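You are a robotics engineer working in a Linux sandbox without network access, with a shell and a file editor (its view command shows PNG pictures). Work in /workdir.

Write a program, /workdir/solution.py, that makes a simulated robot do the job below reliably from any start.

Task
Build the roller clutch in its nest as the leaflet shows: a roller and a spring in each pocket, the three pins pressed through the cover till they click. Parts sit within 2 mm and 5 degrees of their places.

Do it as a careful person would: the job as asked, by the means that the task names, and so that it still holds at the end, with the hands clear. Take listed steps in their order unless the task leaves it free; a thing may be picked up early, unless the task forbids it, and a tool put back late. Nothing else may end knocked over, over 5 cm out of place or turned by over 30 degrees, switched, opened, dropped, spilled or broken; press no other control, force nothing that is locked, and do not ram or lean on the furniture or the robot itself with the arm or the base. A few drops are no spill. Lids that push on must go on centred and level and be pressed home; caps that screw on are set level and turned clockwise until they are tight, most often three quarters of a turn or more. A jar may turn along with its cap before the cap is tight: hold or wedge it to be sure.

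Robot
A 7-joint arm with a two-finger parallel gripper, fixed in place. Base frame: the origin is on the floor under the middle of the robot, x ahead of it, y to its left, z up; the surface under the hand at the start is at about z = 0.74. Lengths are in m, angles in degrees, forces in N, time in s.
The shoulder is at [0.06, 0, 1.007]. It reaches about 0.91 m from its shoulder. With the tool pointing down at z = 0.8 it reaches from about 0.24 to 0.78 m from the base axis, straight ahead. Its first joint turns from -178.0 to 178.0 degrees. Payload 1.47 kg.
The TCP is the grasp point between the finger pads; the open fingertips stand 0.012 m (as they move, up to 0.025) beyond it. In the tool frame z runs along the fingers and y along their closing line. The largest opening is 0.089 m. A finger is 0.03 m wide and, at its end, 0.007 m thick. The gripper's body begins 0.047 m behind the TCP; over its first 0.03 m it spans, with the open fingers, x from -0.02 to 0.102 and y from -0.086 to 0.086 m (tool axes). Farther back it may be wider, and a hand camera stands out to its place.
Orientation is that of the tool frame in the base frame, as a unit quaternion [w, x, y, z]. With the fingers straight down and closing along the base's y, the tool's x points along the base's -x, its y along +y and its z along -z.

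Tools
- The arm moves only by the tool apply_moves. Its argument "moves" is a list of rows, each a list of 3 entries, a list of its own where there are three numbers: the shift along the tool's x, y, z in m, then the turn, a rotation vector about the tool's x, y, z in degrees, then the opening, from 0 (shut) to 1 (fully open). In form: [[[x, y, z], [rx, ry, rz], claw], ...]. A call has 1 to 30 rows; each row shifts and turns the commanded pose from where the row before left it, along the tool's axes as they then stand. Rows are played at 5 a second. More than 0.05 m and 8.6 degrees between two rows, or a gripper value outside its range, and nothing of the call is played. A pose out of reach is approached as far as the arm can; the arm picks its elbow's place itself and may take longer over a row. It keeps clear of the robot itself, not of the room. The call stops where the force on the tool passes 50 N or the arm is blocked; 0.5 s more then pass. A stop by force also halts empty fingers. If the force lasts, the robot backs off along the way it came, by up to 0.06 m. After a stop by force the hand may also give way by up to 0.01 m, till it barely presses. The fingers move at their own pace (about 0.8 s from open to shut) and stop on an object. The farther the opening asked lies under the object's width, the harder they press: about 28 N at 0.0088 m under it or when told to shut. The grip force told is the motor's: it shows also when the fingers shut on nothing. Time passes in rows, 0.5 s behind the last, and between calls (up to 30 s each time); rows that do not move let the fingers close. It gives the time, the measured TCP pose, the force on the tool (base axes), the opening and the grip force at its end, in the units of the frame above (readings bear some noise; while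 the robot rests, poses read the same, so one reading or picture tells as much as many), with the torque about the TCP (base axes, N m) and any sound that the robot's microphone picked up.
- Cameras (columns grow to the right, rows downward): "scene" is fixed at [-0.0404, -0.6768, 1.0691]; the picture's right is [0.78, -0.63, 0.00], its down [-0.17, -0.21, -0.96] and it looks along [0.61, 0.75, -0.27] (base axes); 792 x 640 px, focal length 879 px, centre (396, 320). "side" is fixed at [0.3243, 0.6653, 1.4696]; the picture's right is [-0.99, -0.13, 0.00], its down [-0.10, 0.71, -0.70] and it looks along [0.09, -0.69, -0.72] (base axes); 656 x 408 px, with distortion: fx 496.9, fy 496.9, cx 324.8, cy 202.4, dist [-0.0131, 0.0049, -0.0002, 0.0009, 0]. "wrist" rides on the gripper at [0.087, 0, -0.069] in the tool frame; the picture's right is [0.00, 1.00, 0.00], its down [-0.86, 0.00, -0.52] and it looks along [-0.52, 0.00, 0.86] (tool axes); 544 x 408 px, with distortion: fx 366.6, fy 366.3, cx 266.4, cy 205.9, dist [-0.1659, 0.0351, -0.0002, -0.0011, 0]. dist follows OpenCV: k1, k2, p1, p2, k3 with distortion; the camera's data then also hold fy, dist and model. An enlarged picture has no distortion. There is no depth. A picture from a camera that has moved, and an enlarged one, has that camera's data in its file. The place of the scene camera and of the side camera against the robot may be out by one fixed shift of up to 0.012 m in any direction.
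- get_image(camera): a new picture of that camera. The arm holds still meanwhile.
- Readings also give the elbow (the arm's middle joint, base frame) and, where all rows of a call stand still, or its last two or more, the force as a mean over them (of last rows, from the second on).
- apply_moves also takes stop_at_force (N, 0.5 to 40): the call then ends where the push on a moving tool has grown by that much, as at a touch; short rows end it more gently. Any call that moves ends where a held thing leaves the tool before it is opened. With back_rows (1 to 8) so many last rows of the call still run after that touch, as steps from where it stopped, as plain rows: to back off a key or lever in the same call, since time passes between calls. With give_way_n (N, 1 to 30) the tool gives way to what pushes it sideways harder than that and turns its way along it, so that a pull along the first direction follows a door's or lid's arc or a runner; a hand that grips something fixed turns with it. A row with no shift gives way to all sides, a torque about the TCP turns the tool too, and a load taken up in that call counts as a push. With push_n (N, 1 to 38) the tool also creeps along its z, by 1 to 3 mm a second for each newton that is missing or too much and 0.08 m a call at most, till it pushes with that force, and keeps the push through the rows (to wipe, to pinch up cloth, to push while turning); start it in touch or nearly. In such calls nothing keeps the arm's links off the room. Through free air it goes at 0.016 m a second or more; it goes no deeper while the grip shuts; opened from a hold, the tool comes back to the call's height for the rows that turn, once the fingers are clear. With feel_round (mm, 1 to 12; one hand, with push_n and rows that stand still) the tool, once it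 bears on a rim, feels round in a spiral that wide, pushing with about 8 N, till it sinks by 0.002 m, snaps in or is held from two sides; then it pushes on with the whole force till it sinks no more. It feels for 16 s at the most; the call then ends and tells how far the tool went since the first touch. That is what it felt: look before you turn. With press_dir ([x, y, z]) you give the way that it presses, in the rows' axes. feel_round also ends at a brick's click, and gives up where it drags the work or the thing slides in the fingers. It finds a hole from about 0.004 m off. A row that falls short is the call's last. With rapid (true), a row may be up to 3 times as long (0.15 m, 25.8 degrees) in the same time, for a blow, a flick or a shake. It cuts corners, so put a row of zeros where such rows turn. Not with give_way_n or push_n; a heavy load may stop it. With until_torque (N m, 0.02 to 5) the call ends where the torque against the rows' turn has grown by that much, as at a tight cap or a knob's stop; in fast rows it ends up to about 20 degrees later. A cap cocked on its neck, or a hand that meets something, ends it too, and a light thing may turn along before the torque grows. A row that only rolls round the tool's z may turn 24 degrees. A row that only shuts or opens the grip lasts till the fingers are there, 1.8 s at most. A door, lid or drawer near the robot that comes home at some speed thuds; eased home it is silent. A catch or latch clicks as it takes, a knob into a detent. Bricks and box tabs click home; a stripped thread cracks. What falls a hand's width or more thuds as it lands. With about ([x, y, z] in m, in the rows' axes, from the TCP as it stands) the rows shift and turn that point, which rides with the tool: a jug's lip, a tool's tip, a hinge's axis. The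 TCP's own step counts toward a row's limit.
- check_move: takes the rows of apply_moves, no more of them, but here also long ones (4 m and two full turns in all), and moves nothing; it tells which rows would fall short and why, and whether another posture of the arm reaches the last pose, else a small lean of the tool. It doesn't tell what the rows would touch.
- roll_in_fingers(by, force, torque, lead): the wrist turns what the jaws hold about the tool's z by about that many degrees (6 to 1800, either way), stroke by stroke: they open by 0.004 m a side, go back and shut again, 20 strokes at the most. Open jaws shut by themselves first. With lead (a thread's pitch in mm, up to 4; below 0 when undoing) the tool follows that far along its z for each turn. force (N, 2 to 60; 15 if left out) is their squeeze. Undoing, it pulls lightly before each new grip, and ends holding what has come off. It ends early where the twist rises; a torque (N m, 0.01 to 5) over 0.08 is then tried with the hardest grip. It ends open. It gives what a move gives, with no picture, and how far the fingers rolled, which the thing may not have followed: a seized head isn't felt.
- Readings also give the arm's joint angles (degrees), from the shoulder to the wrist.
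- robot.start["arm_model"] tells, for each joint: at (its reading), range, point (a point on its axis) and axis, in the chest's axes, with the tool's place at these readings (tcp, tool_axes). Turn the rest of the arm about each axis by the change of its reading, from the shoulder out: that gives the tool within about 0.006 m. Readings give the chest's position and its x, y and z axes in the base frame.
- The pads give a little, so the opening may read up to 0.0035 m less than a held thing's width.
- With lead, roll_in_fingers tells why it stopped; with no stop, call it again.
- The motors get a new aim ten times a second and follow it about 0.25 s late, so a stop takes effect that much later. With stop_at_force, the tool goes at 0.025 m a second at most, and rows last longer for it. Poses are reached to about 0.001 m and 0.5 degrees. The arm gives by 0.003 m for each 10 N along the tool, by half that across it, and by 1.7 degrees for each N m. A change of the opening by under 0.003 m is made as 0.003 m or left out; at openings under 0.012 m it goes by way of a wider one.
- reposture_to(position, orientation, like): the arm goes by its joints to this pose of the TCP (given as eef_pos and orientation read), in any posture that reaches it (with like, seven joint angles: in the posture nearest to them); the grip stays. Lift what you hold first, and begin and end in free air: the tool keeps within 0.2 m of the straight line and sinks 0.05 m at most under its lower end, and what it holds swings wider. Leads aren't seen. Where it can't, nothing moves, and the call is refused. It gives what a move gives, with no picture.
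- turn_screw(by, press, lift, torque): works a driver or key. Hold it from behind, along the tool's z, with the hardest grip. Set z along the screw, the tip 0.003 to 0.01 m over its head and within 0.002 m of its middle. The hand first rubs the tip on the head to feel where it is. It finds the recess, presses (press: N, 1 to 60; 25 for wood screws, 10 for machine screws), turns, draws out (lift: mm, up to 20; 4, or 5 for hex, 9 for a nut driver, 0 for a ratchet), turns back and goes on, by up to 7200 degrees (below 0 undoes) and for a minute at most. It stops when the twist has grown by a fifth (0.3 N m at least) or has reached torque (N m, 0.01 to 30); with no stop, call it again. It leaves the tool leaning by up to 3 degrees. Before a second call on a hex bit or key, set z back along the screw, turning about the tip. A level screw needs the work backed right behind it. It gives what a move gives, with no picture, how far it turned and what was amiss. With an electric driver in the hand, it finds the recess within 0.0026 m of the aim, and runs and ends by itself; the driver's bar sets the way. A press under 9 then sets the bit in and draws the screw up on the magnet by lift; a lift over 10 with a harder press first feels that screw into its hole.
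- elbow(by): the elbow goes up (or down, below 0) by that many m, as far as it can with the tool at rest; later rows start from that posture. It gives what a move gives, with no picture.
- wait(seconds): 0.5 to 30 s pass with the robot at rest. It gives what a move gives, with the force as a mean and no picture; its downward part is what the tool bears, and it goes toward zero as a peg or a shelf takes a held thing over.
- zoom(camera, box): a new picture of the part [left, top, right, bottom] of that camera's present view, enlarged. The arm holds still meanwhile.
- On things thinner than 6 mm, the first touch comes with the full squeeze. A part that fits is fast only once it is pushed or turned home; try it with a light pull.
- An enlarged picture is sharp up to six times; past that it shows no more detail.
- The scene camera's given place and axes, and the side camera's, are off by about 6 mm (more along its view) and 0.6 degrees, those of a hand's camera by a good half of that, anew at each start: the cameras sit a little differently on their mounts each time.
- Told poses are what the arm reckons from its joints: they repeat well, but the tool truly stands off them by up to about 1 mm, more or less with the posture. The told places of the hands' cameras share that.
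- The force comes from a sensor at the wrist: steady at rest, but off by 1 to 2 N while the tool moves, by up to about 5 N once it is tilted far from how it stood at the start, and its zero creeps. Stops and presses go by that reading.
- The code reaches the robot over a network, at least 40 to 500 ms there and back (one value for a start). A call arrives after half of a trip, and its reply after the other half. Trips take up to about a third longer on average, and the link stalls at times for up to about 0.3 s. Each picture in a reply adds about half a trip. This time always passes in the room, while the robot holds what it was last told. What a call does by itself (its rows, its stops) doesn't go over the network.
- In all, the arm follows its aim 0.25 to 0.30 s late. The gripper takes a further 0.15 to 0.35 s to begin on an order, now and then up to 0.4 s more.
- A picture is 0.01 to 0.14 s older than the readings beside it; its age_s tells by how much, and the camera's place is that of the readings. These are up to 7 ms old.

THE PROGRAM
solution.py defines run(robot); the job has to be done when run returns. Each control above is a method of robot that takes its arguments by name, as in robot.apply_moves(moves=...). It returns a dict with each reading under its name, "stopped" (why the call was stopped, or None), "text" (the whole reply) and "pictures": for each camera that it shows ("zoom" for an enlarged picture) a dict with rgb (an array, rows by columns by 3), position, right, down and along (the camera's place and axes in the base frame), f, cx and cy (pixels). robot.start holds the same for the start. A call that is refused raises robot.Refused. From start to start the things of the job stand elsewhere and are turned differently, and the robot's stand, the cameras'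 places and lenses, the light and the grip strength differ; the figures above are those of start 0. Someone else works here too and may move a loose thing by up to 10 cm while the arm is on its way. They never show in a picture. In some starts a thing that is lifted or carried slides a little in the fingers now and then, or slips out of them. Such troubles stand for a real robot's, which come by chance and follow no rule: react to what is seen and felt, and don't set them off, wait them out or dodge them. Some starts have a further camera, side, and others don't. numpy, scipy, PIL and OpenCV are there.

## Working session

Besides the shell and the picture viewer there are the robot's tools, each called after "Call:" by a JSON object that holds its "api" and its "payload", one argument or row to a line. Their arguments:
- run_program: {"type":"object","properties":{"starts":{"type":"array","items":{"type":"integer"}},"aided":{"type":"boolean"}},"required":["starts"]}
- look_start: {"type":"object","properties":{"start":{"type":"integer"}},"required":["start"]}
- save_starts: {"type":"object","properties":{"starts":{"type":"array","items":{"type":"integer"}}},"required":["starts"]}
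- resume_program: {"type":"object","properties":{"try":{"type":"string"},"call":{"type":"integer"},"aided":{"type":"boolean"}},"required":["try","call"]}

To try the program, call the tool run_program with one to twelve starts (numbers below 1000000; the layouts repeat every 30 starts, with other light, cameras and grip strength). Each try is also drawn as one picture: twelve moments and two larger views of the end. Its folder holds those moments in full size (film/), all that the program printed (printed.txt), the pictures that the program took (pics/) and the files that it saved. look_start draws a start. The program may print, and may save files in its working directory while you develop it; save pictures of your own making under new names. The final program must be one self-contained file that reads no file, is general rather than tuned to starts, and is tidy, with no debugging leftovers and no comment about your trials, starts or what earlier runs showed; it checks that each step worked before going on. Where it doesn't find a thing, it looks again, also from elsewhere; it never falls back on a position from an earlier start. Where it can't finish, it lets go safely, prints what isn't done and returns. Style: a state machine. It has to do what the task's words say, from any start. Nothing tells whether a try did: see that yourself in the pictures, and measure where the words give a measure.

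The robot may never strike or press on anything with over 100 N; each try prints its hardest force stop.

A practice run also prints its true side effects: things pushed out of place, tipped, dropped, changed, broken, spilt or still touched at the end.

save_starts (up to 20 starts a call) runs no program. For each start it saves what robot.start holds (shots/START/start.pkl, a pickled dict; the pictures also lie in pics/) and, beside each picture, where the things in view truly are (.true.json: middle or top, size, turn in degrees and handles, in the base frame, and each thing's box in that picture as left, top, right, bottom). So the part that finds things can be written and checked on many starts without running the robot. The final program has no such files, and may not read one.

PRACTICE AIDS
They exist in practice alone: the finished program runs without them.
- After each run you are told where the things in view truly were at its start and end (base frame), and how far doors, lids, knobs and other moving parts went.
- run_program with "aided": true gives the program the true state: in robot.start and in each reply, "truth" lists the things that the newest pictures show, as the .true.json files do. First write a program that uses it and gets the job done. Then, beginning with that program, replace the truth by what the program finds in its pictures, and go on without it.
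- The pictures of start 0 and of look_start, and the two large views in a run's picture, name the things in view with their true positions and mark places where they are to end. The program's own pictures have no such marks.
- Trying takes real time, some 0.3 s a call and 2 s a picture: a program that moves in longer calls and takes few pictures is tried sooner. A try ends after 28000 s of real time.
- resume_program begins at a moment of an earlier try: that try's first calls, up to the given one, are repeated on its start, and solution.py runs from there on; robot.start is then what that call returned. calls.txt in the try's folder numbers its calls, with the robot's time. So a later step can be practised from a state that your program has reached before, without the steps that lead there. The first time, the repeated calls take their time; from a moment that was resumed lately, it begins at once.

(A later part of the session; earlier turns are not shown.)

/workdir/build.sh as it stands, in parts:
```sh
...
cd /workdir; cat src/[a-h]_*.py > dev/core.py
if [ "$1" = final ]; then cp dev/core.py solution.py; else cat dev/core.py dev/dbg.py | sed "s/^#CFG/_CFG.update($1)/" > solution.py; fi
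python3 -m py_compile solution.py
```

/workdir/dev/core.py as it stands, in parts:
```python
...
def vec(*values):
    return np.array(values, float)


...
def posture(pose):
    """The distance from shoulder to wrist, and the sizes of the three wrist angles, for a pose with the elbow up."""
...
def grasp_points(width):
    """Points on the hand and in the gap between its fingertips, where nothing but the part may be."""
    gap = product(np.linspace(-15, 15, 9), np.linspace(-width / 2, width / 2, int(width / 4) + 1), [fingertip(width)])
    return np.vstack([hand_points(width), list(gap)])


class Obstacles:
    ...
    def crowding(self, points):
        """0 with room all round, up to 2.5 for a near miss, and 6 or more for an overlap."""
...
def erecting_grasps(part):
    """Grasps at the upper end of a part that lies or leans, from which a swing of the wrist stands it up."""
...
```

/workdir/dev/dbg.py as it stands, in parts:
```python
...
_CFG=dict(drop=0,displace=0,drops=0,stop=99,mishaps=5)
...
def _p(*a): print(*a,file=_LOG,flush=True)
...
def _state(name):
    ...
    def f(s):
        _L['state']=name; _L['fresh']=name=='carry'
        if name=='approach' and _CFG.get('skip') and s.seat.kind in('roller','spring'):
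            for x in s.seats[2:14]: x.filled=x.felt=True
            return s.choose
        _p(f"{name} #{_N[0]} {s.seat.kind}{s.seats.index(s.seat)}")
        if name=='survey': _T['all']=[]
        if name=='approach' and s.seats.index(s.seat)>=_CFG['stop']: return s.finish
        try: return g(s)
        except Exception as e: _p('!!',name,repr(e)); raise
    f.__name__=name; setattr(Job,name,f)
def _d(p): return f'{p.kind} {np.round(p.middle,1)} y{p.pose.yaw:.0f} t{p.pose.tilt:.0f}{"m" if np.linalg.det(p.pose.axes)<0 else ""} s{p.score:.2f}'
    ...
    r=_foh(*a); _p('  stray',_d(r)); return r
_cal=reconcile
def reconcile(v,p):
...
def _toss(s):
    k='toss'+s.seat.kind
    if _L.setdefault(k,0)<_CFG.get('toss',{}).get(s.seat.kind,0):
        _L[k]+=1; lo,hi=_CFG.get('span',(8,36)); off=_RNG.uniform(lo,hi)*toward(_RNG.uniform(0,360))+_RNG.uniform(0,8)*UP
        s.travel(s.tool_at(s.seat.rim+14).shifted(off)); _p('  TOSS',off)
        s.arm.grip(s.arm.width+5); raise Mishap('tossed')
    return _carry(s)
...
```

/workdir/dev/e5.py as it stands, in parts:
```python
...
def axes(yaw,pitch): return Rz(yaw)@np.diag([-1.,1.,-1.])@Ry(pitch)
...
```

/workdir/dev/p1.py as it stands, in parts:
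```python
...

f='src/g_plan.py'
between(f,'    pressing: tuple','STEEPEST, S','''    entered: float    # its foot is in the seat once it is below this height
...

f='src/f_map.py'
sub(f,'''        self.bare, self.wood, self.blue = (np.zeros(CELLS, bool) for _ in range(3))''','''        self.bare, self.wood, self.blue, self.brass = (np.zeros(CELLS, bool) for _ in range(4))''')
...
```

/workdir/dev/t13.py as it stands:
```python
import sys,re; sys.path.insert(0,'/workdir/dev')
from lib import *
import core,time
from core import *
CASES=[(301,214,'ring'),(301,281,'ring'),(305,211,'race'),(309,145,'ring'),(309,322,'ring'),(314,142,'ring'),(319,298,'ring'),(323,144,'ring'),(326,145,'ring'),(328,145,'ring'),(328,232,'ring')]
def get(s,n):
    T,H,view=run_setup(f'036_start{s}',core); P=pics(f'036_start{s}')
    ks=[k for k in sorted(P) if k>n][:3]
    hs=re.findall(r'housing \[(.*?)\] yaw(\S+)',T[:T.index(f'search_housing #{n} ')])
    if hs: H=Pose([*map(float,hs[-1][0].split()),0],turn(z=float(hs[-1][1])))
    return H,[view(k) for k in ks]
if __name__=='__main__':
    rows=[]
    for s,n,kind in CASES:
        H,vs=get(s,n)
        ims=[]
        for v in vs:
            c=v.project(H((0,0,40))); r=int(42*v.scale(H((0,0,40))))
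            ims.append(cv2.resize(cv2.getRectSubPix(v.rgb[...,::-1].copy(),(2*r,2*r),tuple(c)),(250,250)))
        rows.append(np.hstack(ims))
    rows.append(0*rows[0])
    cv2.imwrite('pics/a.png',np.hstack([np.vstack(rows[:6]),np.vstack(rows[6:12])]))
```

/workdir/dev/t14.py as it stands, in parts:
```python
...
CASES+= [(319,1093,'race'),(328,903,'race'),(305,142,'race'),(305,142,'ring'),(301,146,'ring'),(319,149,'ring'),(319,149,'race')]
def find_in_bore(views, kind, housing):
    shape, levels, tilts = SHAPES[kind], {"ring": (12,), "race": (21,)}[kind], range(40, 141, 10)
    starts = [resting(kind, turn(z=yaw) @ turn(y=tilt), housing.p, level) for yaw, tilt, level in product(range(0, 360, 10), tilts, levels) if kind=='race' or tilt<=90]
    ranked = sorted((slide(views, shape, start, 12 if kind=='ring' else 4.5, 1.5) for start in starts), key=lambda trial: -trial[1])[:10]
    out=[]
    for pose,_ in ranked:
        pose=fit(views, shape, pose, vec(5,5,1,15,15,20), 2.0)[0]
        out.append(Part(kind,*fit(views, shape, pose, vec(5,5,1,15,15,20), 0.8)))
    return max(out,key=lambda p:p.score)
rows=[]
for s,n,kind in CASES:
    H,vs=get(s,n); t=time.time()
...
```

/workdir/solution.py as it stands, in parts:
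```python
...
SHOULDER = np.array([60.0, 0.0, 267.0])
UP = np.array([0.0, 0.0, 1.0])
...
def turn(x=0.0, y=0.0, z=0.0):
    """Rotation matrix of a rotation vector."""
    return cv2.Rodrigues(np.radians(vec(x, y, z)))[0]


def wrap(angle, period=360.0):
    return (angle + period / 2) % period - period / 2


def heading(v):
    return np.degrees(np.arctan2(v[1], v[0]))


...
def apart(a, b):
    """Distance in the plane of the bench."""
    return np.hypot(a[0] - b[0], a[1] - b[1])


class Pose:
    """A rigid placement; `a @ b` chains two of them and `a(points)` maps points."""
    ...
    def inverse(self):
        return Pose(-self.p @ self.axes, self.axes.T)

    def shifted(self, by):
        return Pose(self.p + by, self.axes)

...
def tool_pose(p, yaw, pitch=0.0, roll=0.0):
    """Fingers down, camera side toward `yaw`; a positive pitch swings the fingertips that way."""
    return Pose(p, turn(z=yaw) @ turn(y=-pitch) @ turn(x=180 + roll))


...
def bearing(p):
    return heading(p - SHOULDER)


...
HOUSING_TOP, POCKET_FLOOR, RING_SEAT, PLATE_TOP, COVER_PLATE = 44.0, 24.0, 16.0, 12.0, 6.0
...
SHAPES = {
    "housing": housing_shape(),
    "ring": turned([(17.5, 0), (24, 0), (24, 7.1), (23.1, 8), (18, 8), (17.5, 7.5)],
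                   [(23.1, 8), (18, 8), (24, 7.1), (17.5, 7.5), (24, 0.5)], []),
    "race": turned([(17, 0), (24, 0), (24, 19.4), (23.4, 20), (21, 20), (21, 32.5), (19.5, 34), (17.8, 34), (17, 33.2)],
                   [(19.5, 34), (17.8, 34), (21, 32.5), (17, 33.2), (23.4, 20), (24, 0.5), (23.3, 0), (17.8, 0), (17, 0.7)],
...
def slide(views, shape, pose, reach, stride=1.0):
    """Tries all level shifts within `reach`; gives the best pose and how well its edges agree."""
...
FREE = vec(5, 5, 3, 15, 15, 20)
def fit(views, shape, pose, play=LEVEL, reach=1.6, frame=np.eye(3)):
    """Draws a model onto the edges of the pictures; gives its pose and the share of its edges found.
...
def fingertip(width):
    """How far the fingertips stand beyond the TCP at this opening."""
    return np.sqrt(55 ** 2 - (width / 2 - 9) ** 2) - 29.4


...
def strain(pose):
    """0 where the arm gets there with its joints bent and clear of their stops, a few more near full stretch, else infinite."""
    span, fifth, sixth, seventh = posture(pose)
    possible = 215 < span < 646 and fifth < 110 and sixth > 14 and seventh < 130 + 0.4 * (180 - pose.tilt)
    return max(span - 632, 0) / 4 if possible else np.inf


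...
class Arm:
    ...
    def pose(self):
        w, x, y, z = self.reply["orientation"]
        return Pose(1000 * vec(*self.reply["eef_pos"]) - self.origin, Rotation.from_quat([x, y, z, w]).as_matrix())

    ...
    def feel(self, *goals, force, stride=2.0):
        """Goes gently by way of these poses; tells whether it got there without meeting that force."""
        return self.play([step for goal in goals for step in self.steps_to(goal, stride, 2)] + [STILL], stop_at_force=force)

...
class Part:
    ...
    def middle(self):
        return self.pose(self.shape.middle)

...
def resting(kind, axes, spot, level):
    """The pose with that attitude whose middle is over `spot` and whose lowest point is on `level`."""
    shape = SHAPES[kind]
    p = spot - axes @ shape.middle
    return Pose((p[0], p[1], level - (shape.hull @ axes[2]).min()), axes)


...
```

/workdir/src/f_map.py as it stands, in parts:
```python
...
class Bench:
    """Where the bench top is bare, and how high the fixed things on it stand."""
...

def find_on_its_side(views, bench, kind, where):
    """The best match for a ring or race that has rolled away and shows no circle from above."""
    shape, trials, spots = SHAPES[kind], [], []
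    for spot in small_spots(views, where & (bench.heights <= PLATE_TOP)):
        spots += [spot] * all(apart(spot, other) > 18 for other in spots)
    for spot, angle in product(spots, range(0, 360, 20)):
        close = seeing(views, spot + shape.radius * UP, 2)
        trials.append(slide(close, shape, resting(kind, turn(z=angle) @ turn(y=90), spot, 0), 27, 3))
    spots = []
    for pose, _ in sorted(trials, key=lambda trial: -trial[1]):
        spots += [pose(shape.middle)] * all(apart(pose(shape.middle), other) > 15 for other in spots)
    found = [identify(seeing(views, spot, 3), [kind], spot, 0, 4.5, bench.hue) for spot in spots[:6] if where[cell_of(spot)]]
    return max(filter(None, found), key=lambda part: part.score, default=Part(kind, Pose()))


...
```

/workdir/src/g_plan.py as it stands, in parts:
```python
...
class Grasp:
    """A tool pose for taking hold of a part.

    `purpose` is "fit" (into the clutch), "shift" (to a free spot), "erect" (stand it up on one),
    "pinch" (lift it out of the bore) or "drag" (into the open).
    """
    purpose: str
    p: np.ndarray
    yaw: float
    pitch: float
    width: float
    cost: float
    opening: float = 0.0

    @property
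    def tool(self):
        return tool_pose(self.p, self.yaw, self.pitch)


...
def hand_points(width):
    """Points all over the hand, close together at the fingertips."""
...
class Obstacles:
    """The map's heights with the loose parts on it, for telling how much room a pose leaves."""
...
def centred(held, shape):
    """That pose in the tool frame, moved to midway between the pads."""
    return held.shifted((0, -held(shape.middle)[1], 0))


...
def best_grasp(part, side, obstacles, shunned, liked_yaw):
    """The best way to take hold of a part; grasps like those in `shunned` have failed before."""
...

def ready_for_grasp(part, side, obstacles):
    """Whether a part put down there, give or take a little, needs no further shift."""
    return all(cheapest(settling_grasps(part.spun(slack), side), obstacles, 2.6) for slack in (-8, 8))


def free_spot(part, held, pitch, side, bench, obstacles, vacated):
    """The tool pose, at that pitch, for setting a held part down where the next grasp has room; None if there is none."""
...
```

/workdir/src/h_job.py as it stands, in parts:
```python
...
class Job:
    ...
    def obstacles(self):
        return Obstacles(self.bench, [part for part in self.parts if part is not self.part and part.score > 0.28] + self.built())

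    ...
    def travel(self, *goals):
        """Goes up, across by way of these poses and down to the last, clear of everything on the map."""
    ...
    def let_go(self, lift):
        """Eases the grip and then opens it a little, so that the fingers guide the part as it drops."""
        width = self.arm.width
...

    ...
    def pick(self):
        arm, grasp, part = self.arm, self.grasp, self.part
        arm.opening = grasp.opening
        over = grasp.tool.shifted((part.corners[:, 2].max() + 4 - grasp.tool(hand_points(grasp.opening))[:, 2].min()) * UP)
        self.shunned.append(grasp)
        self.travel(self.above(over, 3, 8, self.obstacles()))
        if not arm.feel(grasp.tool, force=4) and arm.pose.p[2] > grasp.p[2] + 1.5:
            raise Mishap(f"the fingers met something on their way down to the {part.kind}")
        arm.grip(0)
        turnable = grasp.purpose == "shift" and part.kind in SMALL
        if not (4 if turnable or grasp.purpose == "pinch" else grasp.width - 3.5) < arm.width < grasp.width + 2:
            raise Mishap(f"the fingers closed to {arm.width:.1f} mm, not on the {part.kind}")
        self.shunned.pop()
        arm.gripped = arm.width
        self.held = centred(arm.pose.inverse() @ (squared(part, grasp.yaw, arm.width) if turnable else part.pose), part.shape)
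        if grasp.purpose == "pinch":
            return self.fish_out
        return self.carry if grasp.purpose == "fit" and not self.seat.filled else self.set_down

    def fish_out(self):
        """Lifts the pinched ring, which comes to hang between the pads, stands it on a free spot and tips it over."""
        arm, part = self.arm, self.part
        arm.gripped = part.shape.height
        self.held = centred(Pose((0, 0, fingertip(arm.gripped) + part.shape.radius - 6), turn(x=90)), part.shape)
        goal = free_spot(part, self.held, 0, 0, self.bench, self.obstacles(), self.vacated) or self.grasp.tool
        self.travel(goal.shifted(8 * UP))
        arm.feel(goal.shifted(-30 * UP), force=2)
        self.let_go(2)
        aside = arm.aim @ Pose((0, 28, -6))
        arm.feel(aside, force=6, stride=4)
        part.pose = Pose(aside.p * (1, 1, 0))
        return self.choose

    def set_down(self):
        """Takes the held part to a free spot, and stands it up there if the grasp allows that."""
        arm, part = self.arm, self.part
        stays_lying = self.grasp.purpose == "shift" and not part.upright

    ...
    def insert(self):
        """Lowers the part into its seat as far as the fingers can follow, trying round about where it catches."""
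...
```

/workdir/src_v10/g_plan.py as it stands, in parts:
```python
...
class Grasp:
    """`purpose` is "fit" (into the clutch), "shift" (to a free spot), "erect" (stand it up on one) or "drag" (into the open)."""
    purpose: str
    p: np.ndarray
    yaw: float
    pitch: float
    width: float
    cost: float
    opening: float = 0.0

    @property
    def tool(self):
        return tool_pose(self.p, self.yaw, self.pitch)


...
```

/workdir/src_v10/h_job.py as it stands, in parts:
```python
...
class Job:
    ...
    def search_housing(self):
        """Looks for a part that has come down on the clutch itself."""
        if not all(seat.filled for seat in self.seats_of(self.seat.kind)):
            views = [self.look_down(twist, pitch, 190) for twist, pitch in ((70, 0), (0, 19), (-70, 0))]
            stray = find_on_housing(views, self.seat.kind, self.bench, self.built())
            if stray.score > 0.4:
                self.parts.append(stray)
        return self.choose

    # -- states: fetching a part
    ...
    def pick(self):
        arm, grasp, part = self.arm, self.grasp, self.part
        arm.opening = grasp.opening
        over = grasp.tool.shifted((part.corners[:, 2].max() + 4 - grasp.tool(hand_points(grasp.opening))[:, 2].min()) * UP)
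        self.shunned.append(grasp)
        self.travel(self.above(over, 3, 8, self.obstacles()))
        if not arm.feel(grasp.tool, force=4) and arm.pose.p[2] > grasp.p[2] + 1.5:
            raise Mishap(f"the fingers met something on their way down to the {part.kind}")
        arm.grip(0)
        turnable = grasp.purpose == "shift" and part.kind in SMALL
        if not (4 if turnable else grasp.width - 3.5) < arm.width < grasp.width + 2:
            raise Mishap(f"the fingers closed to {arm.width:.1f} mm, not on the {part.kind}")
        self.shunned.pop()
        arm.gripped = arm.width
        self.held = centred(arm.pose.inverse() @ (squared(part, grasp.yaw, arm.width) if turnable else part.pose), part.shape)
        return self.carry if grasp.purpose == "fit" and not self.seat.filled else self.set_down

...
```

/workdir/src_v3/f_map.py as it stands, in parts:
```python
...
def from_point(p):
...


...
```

View /workdir/pics/a.png

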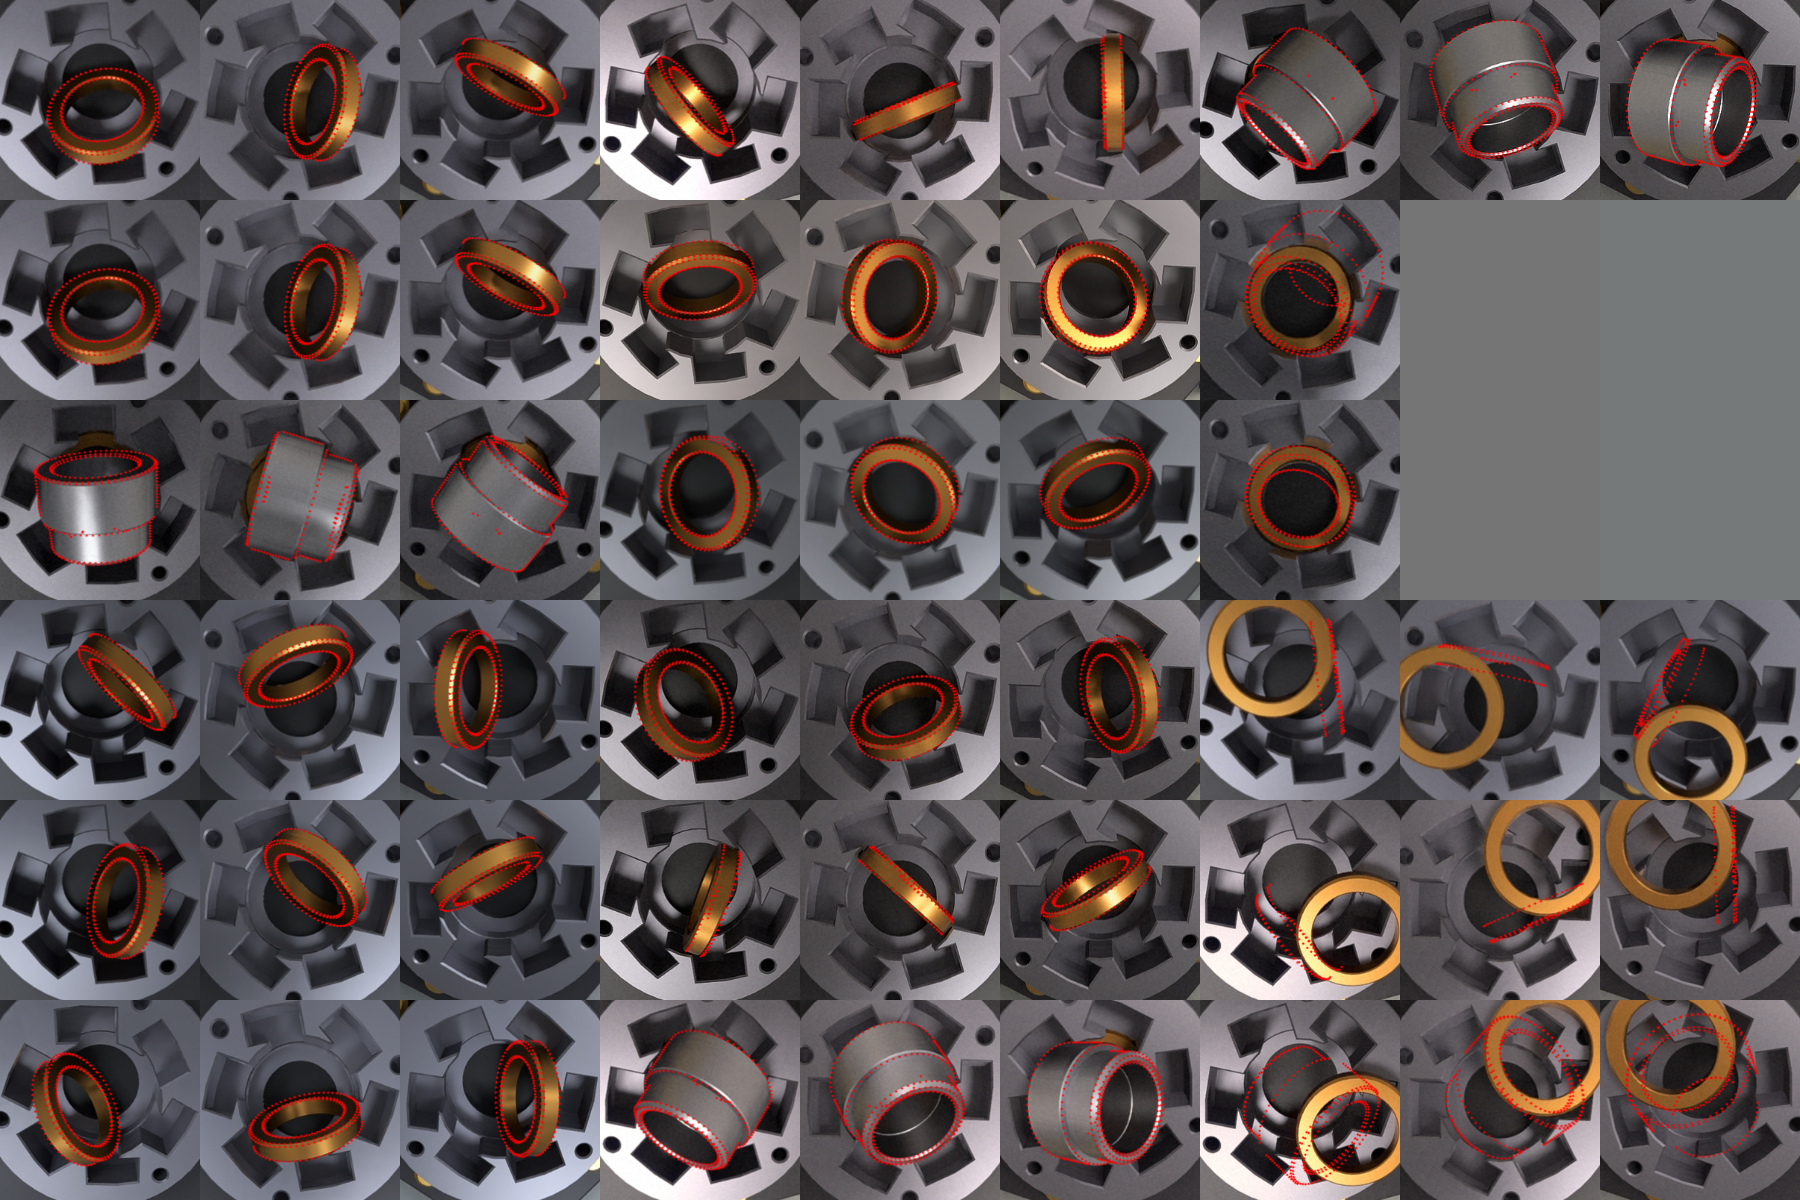

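```bash
cd /workdir && cat dev/ed.py && cp src_v10/*.py src/ && cat > /tmp/p.py <<'EOF'
def sub(f,a,b):
    s=open(f).read(); assert s.count(a)==1,(f,a,s.count(a)); open(f,'w').write(s.replace(a,b))
sub('src/f_map.py','''def find_on_its_side(views, bench, kind, where):''','''def find_in_bore(views, kind, housing):
    """The best match for a ring or race that has fallen into the bore and stands or leans there on its edge."""
    shape, play = SHAPES[kind], FREE * (1, 1, 1 / 3, 1, 1, 1)
    level, reach, steepest = {"ring": (PLATE_TOP, 12, 90), "race": (POCKET_FLOOR - 3, 4.5, 140)}[kind]
    slid = [slide(views, shape, resting(kind, turn(z=yaw) @ turn(y=tilt), housing.p, level), reach, 1.5)
            for yaw, tilt in product(range(0, 360, 10), range(40, steepest + 1, 10))]
    rough = [fit(views, shape, pose, play, 2.0)[0] for pose, _ in sorted(slid, key=lambda trial: -trial[1])[:10]]
    return max((Part(kind, *fit(views, shape, pose, play, 0.8)) for pose in rough), key=lambda part: part.score)


def find_on_its_side(views, bench, kind, where):''')
sub('src/g_plan.py','''    """`purpose` is "fit" (into the clutch), "shift" (to a free spot), "erect" (stand it up on one) or "drag" (into the open)."""''',
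'''    """A tool pose for taking hold of a part.

    `purpose` is "fit" (into the clutch), "shift" (to a free spot), "erect" (stand it up on one),
    "pinch" (by its faces, out of the bore) or "drag" (into the open).
    """''')
sub('src/g_plan.py','''    opening: float = 0.0

    @property
    def tool(self):
        return tool_pose(self.p, self.yaw, self.pitch)''','''    opening: float = 0.0
    roll: float = 0.0

    @property
    def tool(self):
        return tool_pose(self.p, self.yaw, self.pitch, self.roll)''')
sub('src/g_plan.py','''def ready_for_grasp(part, side, obstacles):''','''def grasp_in_bore(part, obstacles, shunned):
    """A grasp on what sticks out of the bore of a fallen ring or race; None if the arm reaches none."""
    axis = np.sign(part.pose.axes[2, 2]) * part.pose.axes[:, 2]
    lean, frame = np.degrees(np.arccos(axis[2])), Pose(part.middle, turn(z=heading(axis)))
    if part.kind == "race" and lean < 70:
        return best_grasp(part, 0, obstacles, shunned, bearing(part.middle))
    ahead, aside, up = frame.inverse()(part.corners).T
    tips = max(up.max() - part.shape.height - 2, HOUSING_TOP + 2 - part.middle[2])
    between = ahead[(up > tips - 2) & (np.abs(aside) < 17.6)]
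    width, grasps = float(np.ptp(between)), []
    for side in (-1, 1):
        yaw = frame.yaw + 90 * side
        twist = abs(wrap(yaw - bearing(part.middle))) / 180
        by_faces = frame((between.min() + width / 2, 0, tips + fingertip(width)))
        grasps.append(Grasp("pinch", by_faces, yaw, 0.0, width, twist + (50 - lean), width + 10))
        for less in (0, 5, 10):
            by_wall = frame(turn(y=lean) @ (-16.5, 0, -0.3) + turn(y=lean - less) @ UP * fingertip(15))
            grasps.append(Grasp("erect", by_wall, yaw, 0.0, 15.0, twist + less / 2 + (lean - 50), 28, side * (lean - less)))
    reachable = [grasp for grasp in grasps if max(strain(grasp.tool), strain(grasp.tool.shifted(40 * UP))) < np.inf]
    return min(reachable, key=lambda grasp: grasp.cost, default=None)


def ready_for_grasp(part, side, obstacles):''')
sub('src/h_job.py','''            if stray.score > 0.4:
                self.parts.append(stray)
        return self.choose
''','''            fallen = self.seat.kind in ("ring", "race") and find_in_bore(views, self.seat.kind, self.housing)
            if fallen and fallen.score > max(stray.score, 0.36):
                self.part, self.grasp = fallen, grasp_in_bore(fallen, self.obstacles(), self.shunned)
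                if self.grasp:
                    self.parts.append(fallen)
                    return self.pick
            elif stray.score > 0.4:
                self.parts.append(stray)
        return self.choose
''')
sub('src/h_job.py','''        if not (4 if turnable else grasp.width - 3.5) < arm.width < grasp.width + 2:''','''        if not (4 if turnable or grasp.purpose == "pinch" else grasp.width - 3.5) < arm.width < grasp.width + 2:''')
sub('src/h_job.py','''        return self.carry if grasp.purpose == "fit" and not self.seat.filled else self.set_down
''','''        if grasp.purpose == "pinch":
            return self.fish_out
        return self.carry if grasp.purpose == "fit" and not self.seat.filled else self.set_down

    def fish_out(self):
        """Lifts the pinched part, which comes to hang between the pads, and stands it on a free spot; a ring is tipped over."""
        arm, part = self.arm, self.part
        arm.gripped = part.shape.height
        hanging = turn(x=-90 * np.sign(self.held.axes[1, 2]))
        self.held = centred(Pose((0, 0, self.held(part.shape.middle)[2] + 3), hanging), part.shape)
        goal = free_spot(part, self.held, 0, 0, self.bench, self.obstacles(), self.vacated) or self.grasp.tool
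        self.travel(goal.shifted(10 * UP))
        arm.feel(goal.shifted(-30 * UP), force=2)
        part.pose = arm.pose @ self.held
        part.pose.p[2] -= part.level
        self.let_go(2)
        if part.kind == "ring":
            aside = arm.aim @ Pose((0, 28, -6))
            arm.feel(aside, force=6, stride=4)
            part.pose = Pose(aside.p * (1, 1, 0))
        return self.choose
''')
EOF
python3 /tmp/p.py && ./build.sh final && cp dev/final_v10.py solution.py && python3 dev/lint.py; cat > dev/t15.py <<'EOF'
import sys,re; sys.path.insert(0,'/workdir/dev')
from t13 import *
CASES+= [(319,1093,'race'),(328,903,'race')]
for s,n,kind in CASES[1:]:
    H,vs=get(s,n)
    p=find_in_bore(vs,kind,H)
    class B:
        housing=H; heights=np.where(from_point(H.p)<51,44.,np.where(from_point(H.p)<64,26.,np.where(from_point(H.p)<100,12.,0)))
        with_parts=Bench.with_parts
    g=grasp_in_bore(p,Obstacles(B(),[]),[])
    ax=np.sign(p.pose.axes[2,2])*p.pose.axes[:,2]
    print(s,n,kind,'t%.0f'%p.pose.tilt,'dir%.0f'%wrap(heading(ax)-bearing(H.p)),'R%.0f'%apart(H.p,SHOULDER),g and (g.purpose,g.p,round(wrap(g.yaw-bearing(g.p))),g.pitch,round(g.roll),round(g.width,1),round(g.cost,1),round(g.opening),strain(g.tool),g.tool(hand_points(round(g.width)))[:,2].min().round(1)))
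EOF
python3 dev/t15.py
```

```text
def sub(f,a,b,n=1):
    f='/workdir/'+f; s=open(f).read(); assert a in s,(f,a); open(f,'w').write(s.replace(a,b) if n==0 else s.replace(a,b,n))
def between(f,a,b,new):
    f='/workdir/'+f; s=open(f).read(); i=s.index(a); j=s.index(b,i+1) if b else len(s); open(f,'w').write(s[:i]+new+s[j:])
undefined {'trouble'}
unused {'_', '__call__', '__matmul__'}
attrs? set()
long []
301 281 ring t61 dir79 R522 ('pinch', array([569.  , 102.33,  72.6 ]), -9, 0.0, 0, 12.5, np.float64(-11.0), 23, 0.0, np.float64(47.1))
305 211 race t90 dir74 R536 ('pinch', array([568.24, 167.96,  71.01]), -16, 0.0, 0, 34.0, np.float64(-39.8), 44, 0.0, np.float64(46.0))
309 145 ring t67 dir-157 R571 ('pinch', array([636.35, 127.48,  75.67]), -68, 0.0, 0, 11.9, np.float64(-16.5), 22, 0.0, np.float64(50.2))
309 322 ring t65 dir140 R571 ('pinch', array([634.26, 111.39,  72.99]), 51, 0.0, 0, 12.0, np.float64(-14.9), 22, 0.0, np.float64(47.5))
314 142 ring t68 dir14 R534 ('pinch', array([551.8 , 160.43,  74.91]), -76, 0.0, 0, 11.7, np.float64(-17.5), 22, 0.0, np.float64(49.4))
319 298 ring t90 dir-158 R608 ('pinch', array([663.49,  16.82,  74.72]), -68, 0.0, 0, 8.0, np.float64(-39.4), 18, 0.0, np.float64(49.3))
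323 144 ring t40 dir-102 R522 ('erect', array([568.39, 119.66,  59.35]), -12, 0.0, 40, 15.0, np.float64(-10.3), 28, 0.0, np.float64(30.4))
326 145 ring t40 dir144 R570 ('erect', array([617.26, 120.2 ,  60.41]), 54, 0.0, -40, 15.0, np.float64(-10.1), 28, 0.0, np.float64(31.5))
328 145 ring t57 dir20 R572 ('pinch', array([605.28, 111.28,  71.58]), -69, 0.0, 0, 14.8, np.float64(-6.7), 25, 0.0, np.float64(46.0))
328 232 ring t90 dir139 R572 ('pinch', array([623.02, 117.59,  76.97]), 49, 0.0, 0, 8.0, np.float64(-39.5), 18, 0.0, np.float64(51.6))
319 1093 race t48 dir-150 R608 ('erect', array([651.28,   9.51,  74.51]), 31, np.float64(27.0), 0, 42.0, np.float64(1.0), 52, 0.0, np.float64(45.8))
328 903 race t59 dir-160 R572 None
```

```bash
cd /workdir && cat > dev/t16.py <<'EOF'
import sys,re; sys.path.insert(0,'/workdir/dev')
from t13 import *
H,vs=get(328,903)
p=find_in_bore(vs,'race',H)
class B:
    housing=H; heights=np.where(from_point(H.p)<51,44.,np.where(from_point(H.p)<64,26.,np.where(from_point(H.p)<100,12.,0)))
    with_parts=Bench.with_parts
O=Obstacles(B(),[])
gs=list(erecting_grasps(p)); print(len(gs),p.pose.tilt)
seen={}
for g in gs:
    k=(round(wrap(g.yaw-bearing(g.p))),round(g.pitch))
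    c=O.crowding(g.tool(grasp_points(52)))
    seen.setdefault(k,[]).append((round(c,1),strain(g.tool),np.round(posture(g.tool))))
for k,v in seen.items(): print(k,min(v,key=lambda t:t[0]))
# synthetic sweep of directions and leans
for tilt in (45,55,65,115,130):
    out=[]
    for d in range(0,360,30):
        axes=turn(z=d+bearing(H.p))@turn(y=tilt); q=Part('race',Pose(H.p+48*UP-axes@SHAPES['race'].middle,axes))
        g=grasp_in_bore(q,O,[]); out.append(f'{g.purpose[0]}{g.cost:.0f}' if g else '-')
    print(tilt,out)
out=[]
for d in range(0,360,30):
    axes=turn(z=d+bearing(H.p))@turn(y=39); q=Part('ring',resting('ring',axes,H.p,12))
    g=grasp_in_bore(q,O,[]); out.append(f'{g.purpose[0]}{g.roll:.0f}' if g else '-')
print(out)
EOF
python3 dev/t16.py
```

```text
259 59.44985832130961
(21, 36) (0.0, inf, array([378., 115.,  12., 132.]))
(22, 36) (np.float64(18.8), inf, array([375., 118.,  13., 134.]))
(21, 45) (0.0, inf, array([399., 123.,  17., 139.]))
(22, 45) (np.float64(25.9), inf, array([394., 125.,  19., 142.]))
(21, 54) (0.0, inf, array([386., 134.,  29., 153.]))
(22, 54) (np.float64(25.4), inf, array([381., 135.,  30., 155.]))
(21, 63) (0.0, inf, array([366., 140.,  42., 162.]))
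(22, 63) (np.float64(20.8), inf, array([364., 141.,  43., 163.]))
(21, 59) (0.0, inf, array([373., 138.,  37., 159.]))
(22, 59) (np.float64(30.8), inf, array([370., 139.,  38., 161.]))
(-159, -27) (0.0, inf, array([390.,  57.,  11., 105.]))
(-158, -27) (np.float64(11.0), inf, array([379.,  65.,  10.,  96.]))
(-159, -18) (0.0, inf, array([411.,  20.,  20., 141.]))
(-159, -9) (0.0, inf, array([446.,   6.,  33., 153.]))
(-159, 0) (0.0, inf, array([485.,   0.,  47., 159.]))
45 ['e1', 'e1', 'e1', 'e1', 'e1', 'e1', 'e1', 'e1', 'e1', 'e1', 'e1', 'e1']
55 ['e1', 'e1', 'e1', 'e2', 'e1', 'e1', '-', 'e1', 'e1', 'e2', 'e1', 'e1']
65 ['e1', 'e1', 'e2', 'e2', 'e2', 'e2', 's3', 'e2', 'e2', 'e2', 'e2', 'e1']
115 ['s5', 's6', 's6', 's6', 's5', 's5', 's4', 's5', 's5', 's6', 's6', 's6']
130 ['-', '-', '-', '-', '-', '-', '-', '-', '-', '-', '-', '-']
['e-29', 'e-34', 'e-39', 'e-39', 'e-39', 'e-39', 'p0', 'e39', 'e39', 'e39', 'e39', 'e34']
```

```bash
cd /workdir && cat > /tmp/p.py <<'EOF'
def sub(f,a,b):
    s=open(f).read(); assert s.count(a)==1,(f,a,s.count(a)); open(f,'w').write(s.replace(a,b))
s=open('src/g_plan.py').read()
i=s.index('def grasp_in_bore'); j=s.index('def ready_for_grasp')
s=s[:i]+'''def grasp_in_bore(part, obstacles, shunned):
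    """A grasp on what sticks out of the bore of a fallen ring or race; None if the arm reaches none.

    It is pinched by its faces if it stands steeply; else a ring is taken by its wall and a race as usual.
    """
    axis = np.sign(part.pose.axes[2, 2]) * part.pose.axes[:, 2]
    lean, frame = np.degrees(np.arccos(axis[2])), Pose(part.middle, turn(z=heading(axis)))
    usual = part.kind == "race" and lean < 70 and best_grasp(part, 0, obstacles, shunned, bearing(part.middle))
    ahead, aside, up = frame.inverse()(part.corners).T
    tips = max(up.max() - part.shape.height - 2, HOUSING_TOP + 2 - part.middle[2])
    between = ahead[(up > tips - 2) & (np.abs(aside) < 17.6)]
    width, grasps = float(np.ptp(between)), []
    for side in (-1, 1):
        yaw = frame.yaw + 90 * side
        twist = abs(wrap(yaw - bearing(part.middle))) / 180
        by_faces = frame((between.min() + width / 2, 0, tips + fingertip(width)))
        grasps.append(Grasp("pinch", by_faces, yaw, 0.0, width, twist + 50 - lean, width + 10))
        for roll in lean - vec(0, 5, 10) if part.kind == "ring" else ():
            by_wall = frame(turn(y=lean) @ (-16.5, 0, -0.3) + turn(y=roll) @ UP * fingertip(15))
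            grasps.append(Grasp("erect", by_wall, yaw, 0.0, 15.0, twist + (lean - roll) / 2 + lean - 50, 28, side * roll))
    reachable = [grasp for grasp in grasps if max(strain(grasp.tool), strain(grasp.tool.shifted(40 * UP))) < np.inf]
    return usual or min(reachable, key=lambda grasp: grasp.cost, default=None)


'''+s[j:]
open('src/g_plan.py','w').write(s)
sub('dev/dbg.py',"lo,hi=_CFG.get('span',(8,36))","lo,hi=_CFG.get('span',(8,36)) if s.seat.kind!='race' else (16,25); _L['quick']=_CFG.get('quick',0)")
sub('dev/dbg.py',"        if name=='survey': _T['all']=[]\n","        if name=='survey': _T['all']=[]\n        if name=='survey' and _L.pop('quick',0):\n            s.parts=[q for q in s.parts if q is not s.part]; s.part=None; s.MOST_SEARCHES=1\n            return s.search_housing\n")
sub('dev/dbg.py',"_cal=reconcile","_fib=find_in_bore\ndef find_in_bore(*a):\n    r=_fib(*a); _p('  fallen',_d(r)); return r\n_gib=grasp_in_bore\ndef grasp_in_bore(*a):\n    g=_gib(*a); _p('  boregrasp',g and (g.purpose,g.p,round(g.yaw),g.pitch,round(g.roll),round(g.width,1))); return g\n_cal=reconcile")
EOF
python3 /tmp/p.py && ./build.sh "mishaps=6,stop=2,toss=dict(ring=2,race=1),span=(6,14),quick=1" && python3 dev/lint.py
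```

```text
undefined {'trouble'}
unused {'__matmul__', '_', '__call__'}
attrs? set()
long []
```

Call:
{"api": "run_program", "payload": {
  "starts": [323,326,319,328],
  "aided": true
}}

```text
start 323: the program ran to its end; ended at 573 s after 446 calls; force stops 0; side effects: none; picture: runs/037_start323/film.png
truly, at the start (base frame, m): clutch roller middle [0.435, 0.049, 0.749], turned -121.0 degrees; accordion spring middle [0.484, 0.137, 0.749], turned 70.0 degrees; clutch roller middle [0.448, 0.239, 0.749], turned 109.0 degrees; accordion spring middle [0.602, 0.439, 0.749], turned 81.0 degrees; clutch roller middle [0.709, 0.396, 0.749], turned -45.0 degrees; accordion spring middle [0.485, 0.244, 0.749], turned 125.0 degrees; clutch roller middle [0.722, 0.227, 0.749], turned -8.0 degrees; accordion spring middle [0.407, 0.444, 0.749], turned 8.0 degrees; clutch roller middle [0.435, 0.273, 0.749], turned -105.0 degrees; accordion spring middle [0.691, 0.128, 0.749], turned -133.0 degrees; clutch roller middle [0.688, 0.014, 0.749], turned 40.0 degrees; accordion spring middle [0.654, 0.219, 0.749], turned -84.0 degrees; bronze thrust ring middle [0.431, -0.033, 0.744], turned 81.0 degrees; inner race middle [0.433, -0.311, 0.757], turned -20.0 degrees; clutch cover middle [0.575, -0.058, 0.748], turned -26.0 degrees; locking pin middle [0.472, -0.171, 0.752], turned 48.0 degrees
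truly, at the end (base frame, m): clutch roller middle [0.435, 0.049, 0.749], turned -121.0 degrees; accordion spring middle [0.484, 0.137, 0.749], turned 70.0 degrees; clutch roller middle [0.448, 0.239, 0.749], turned 109.0 degrees; accordion spring middle [0.602, 0.439, 0.749], turned 81.0 degrees; clutch roller middle [0.709, 0.396, 0.749], turned -45.0 degrees; accordion spring middle [0.485, 0.244, 0.749], turned 125.0 degrees; clutch roller middle [0.722, 0.227, 0.749], turned -8.0 degrees; accordion spring middle [0.407, 0.444, 0.749], turned 8.0 degrees; clutch roller middle [0.435, 0.273, 0.749], turned -105.0 degrees; accordion spring middle [0.691, 0.128, 0.749], turned -133.0 degrees; clutch roller middle [0.688, 0.014, 0.749], turned 40.0 degrees; accordion spring middle [0.654, 0.219, 0.749], turned -84.0 degrees; bronze thrust ring middle [0.571, 0.121, 0.769], turned 74.0 degrees; inner race middle [0.433, -0.311, 0.757], turned -20.0 degrees; clutch cover middle [0.575, -0.058, 0.748], turned -26.0 degrees; locking pin middle [0.472, -0.171, 0.752], turned 48.0 degrees
pick: the fingers closed to 0.0 mm, not on the ring
carry: tossed
pick: the fingers closed to 0.0 mm, not on the ring
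pick: the fingers closed to 0.0 mm, not on the ring
pick: the fingers closed to 0.0 mm, not on the ring
pick: the fingers closed to 0.0 mm, not on the ring
pick: the fingers closed to 0.0 mm, not on the ring
Not done: ring, race, roller, roller, roller, roller, roller, roller, spring, spring, spring, spring, spring, spring, cover, pin, pin, pin

start 326: the program ran to its end; ended at 486 s after 326 calls; force stops 0; side effects: none; picture: runs/037_start326/film.png
truly, at the start (base frame, m): clutch roller middle [0.758, 0.315, 0.749], turned 9.0 degrees; accordion spring middle [0.442, 0.131, 0.749], turned -173.0 degrees; clutch roller middle [0.721, 0.15, 0.749], turned -65.0 degrees; accordion spring middle [0.741, 0.233, 0.749], turned 25.0 degrees; clutch roller middle [0.764, 0.427, 0.749], turned -113.0 degrees; accordion spring middle [0.735, 0.061, 0.749], turned -36.0 degrees; clutch roller middle [0.467, 0.097, 0.749], turned -41.0 degrees; accordion spring middle [0.424, 0.346, 0.749], turned 61.0 degrees; clutch roller middle [0.558, 0.019, 0.749], turned -79.0 degrees; accordion spring middle [0.76, 0.131, 0.749], turned -148.0 degrees; clutch roller middle [0.504, 0.1, 0.749], turned -144.0 degrees; accordion spring middle [0.482, 0.207, 0.749], turned 0.0 degrees; bronze thrust ring middle [0.475, -0.169, 0.744], turned -115.0 degrees; inner race middle [0.748, -0.123, 0.757], turned -174.0 degrees; clutch cover middle [0.398, -0.043, 0.748], turned 97.0 degrees; locking pin middle [0.485, -0.272, 0.752], turned 166.0 degrees
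truly, at the end (base frame, m): clutch roller middle [0.758, 0.315, 0.749], turned 9.0 degrees; accordion spring middle [0.442, 0.131, 0.749], turned -173.0 degrees; clutch roller middle [0.721, 0.15, 0.749], turned -65.0 degrees; accordion spring middle [0.741, 0.233, 0.749], turned 25.0 degrees; clutch roller middle [0.764, 0.427, 0.749], turned -113.0 degrees; accordion spring middle [0.735, 0.061, 0.749], turned -36.0 degrees; clutch roller middle [0.467, 0.097, 0.749], turned -41.0 degrees; accordion spring middle [0.424, 0.346, 0.749], turned 61.0 degrees; clutch roller middle [0.558, 0.019, 0.749], turned -79.0 degrees; accordion spring middle [0.76, 0.131, 0.749], turned -148.0 degrees; clutch roller middle [0.504, 0.1, 0.749], turned -144.0 degrees; accordion spring middle [0.482, 0.207, 0.749], turned 0.0 degrees; bronze thrust ring middle [0.617, 0.12, 0.76], turned 113.0 degrees; inner race middle [0.618, 0.12, 0.781], turned -157.0 degrees; clutch cover middle [0.398, -0.043, 0.748], turned 97.0 degrees; locking pin middle [0.485, -0.272, 0.752], turned 166.0 degrees
carry: tossed
carry: tossed
carry: tossed
Not done: roller, roller, roller, roller, roller, roller, spring, spring, spring, spring, spring, spring, cover, pin, pin, pin

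start 319: the program ran to its end; ended at 480 s after 316 calls; force stops 0; side effects: none; picture: runs/037_start319/film.png
truly, at the start (base frame, m): clutch roller middle [0.607, -0.125, 0.749], turned 174.0 degrees; accordion spring middle [0.714, 0.33, 0.749], turned 143.0 degrees; clutch roller middle [0.787, 0.234, 0.749], turned -40.0 degrees; accordion spring middle [0.76, 0.201, 0.749], turned 37.0 degrees; clutch roller middle [0.694, -0.099, 0.749], turned -57.0 degrees; accordion spring middle [0.758, -0.08, 0.749], turned 1.0 degrees; clutch roller middle [0.559, 0.126, 0.749], turned 157.0 degrees; accordion spring middle [0.801, 0.139, 0.749], turned -86.0 degrees; clutch roller middle [0.521, -0.044, 0.749], turned -7.0 degrees; accordion spring middle [0.567, 0.04, 0.749], turned 23.0 degrees; clutch roller middle [0.73, -0.118, 0.749], turned -67.0 degrees; accordion spring middle [0.549, 0.228, 0.749], turned -89.0 degrees; bronze thrust ring middle [0.534, -0.177, 0.744], turned 120.0 degrees; inner race middle [0.502, 0.042, 0.757], turned -9.0 degrees; clutch cover middle [0.574, -0.356, 0.748], turned -114.0 degrees; locking pin middle [0.63, -0.252, 0.752], turned 142.0 degrees
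truly, at the end (base frame, m): clutch roller middle [0.607, -0.125, 0.749], turned 174.0 degrees; accordion spring middle [0.714, 0.33, 0.749], turned 143.0 degrees; clutch roller middle [0.787, 0.234, 0.749], turned -40.0 degrees; accordion spring middle [0.76, 0.201, 0.749], turned 37.0 degrees; clutch roller middle [0.694, -0.099, 0.749], turned -57.0 degrees; accordion spring middle [0.758, -0.08, 0.749], turned 1.0 degrees; clutch roller middle [0.559, 0.126, 0.749], turned 157.0 degrees; accordion spring middle [0.801, 0.139, 0.749], turned -86.0 degrees; clutch roller middle [0.521, -0.044, 0.749], turned -7.0 degrees; accordion spring middle [0.567, 0.04, 0.749], turned 23.0 degrees; clutch roller middle [0.73, -0.118, 0.749], turned -67.0 degrees; accordion spring middle [0.549, 0.228, 0.749], turned -89.0 degrees; bronze thrust ring middle [0.668, 0.02, 0.76], turned 50.0 degrees; inner race middle [0.661, 0.018, 0.794], turned -16.0 degrees; clutch cover middle [0.574, -0.356, 0.748], turned -114.0 degrees; locking pin middle [0.63, -0.252, 0.752], turned 142.0 degrees
carry: tossed
carry: tossed
carry: tossed
approach: the race cannot be grasped where it is
No race can be found and fetched.
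Not done: race, roller, roller, roller, roller, roller, roller, spring, spring, spring, spring, spring, spring, cover, pin, pin, pin

start 328: the program ran to its end; ended at 347 s after 201 calls; force stops 0; side effects: none; picture: runs/037_start328/film.png
truly, at the start (base frame, m): clutch roller middle [0.5, 0.189, 0.749], turned 16.0 degrees; accordion spring middle [0.385, 0.264, 0.749], turned 32.0 degrees; clutch roller middle [0.638, 0.014, 0.749], turned 69.0 degrees; accordion spring middle [0.415, 0.23, 0.749], turned 75.0 degrees; clutch roller middle [0.617, -0.072, 0.749], turned -64.0 degrees; accordion spring middle [0.422, 0.348, 0.749], turned -1.0 degrees; clutch roller middle [0.75, 0.365, 0.749], turned -49.0 degrees; accordion spring middle [0.726, 0.205, 0.749], turned -140.0 degrees; clutch roller middle [0.475, 0.34, 0.749], turned -170.0 degrees; accordion spring middle [0.783, 0.433, 0.749], turned -52.0 degrees; clutch roller middle [0.707, -0.001, 0.749], turned -54.0 degrees; accordion spring middle [0.546, 0.457, 0.749], turned 76.0 degrees; bronze thrust ring middle [0.738, -0.102, 0.744], turned 149.0 degrees; inner race middle [0.637, -0.319, 0.757], turned -27.0 degrees; clutch cover middle [0.781, -0.219, 0.748], turned 149.0 degrees; locking pin middle [0.609, -0.038, 0.752], turned -21.0 degrees
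truly, at the end (base frame, m): clutch roller middle [0.5, 0.189, 0.749], turned 16.0 degrees; accordion spring middle [0.385, 0.264, 0.749], turned 32.0 degrees; clutch roller middle [0.638, 0.014, 0.749], turned 69.0 degrees; accordion spring middle [0.415, 0.23, 0.749], turned 75.0 degrees; clutch roller middle [0.617, -0.072, 0.749], turned -64.0 degrees; accordion spring middle [0.422, 0.348, 0.749], turned -1.0 degrees; clutch roller middle [0.75, 0.365, 0.749], turned -49.0 degrees; accordion spring middle [0.726, 0.205, 0.749], turned -140.0 degrees; clutch roller middle [0.475, 0.34, 0.749], turned -170.0 degrees; accordion spring middle [0.783, 0.433, 0.749], turned -52.0 degrees; clutch roller middle [0.707, -0.001, 0.749], turned -54.0 degrees; accordion spring middle [0.546, 0.457, 0.749], turned 76.0 degrees; bronze thrust ring middle [0.618, 0.119, 0.76], turned -150.0 degrees; inner race middle [0.619, 0.12, 0.781], turned 17.0 degrees; clutch cover middle [0.781, -0.219, 0.748], turned 149.0 degrees; locking pin middle [0.609, -0.038, 0.752], turned -21.0 degrees
carry: tossed
carry: tossed
carry: tossed
Not done: roller, roller, roller, roller, roller, roller, spring, spring, spring, spring, spring, spring, cover, pin, pin, pin
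```

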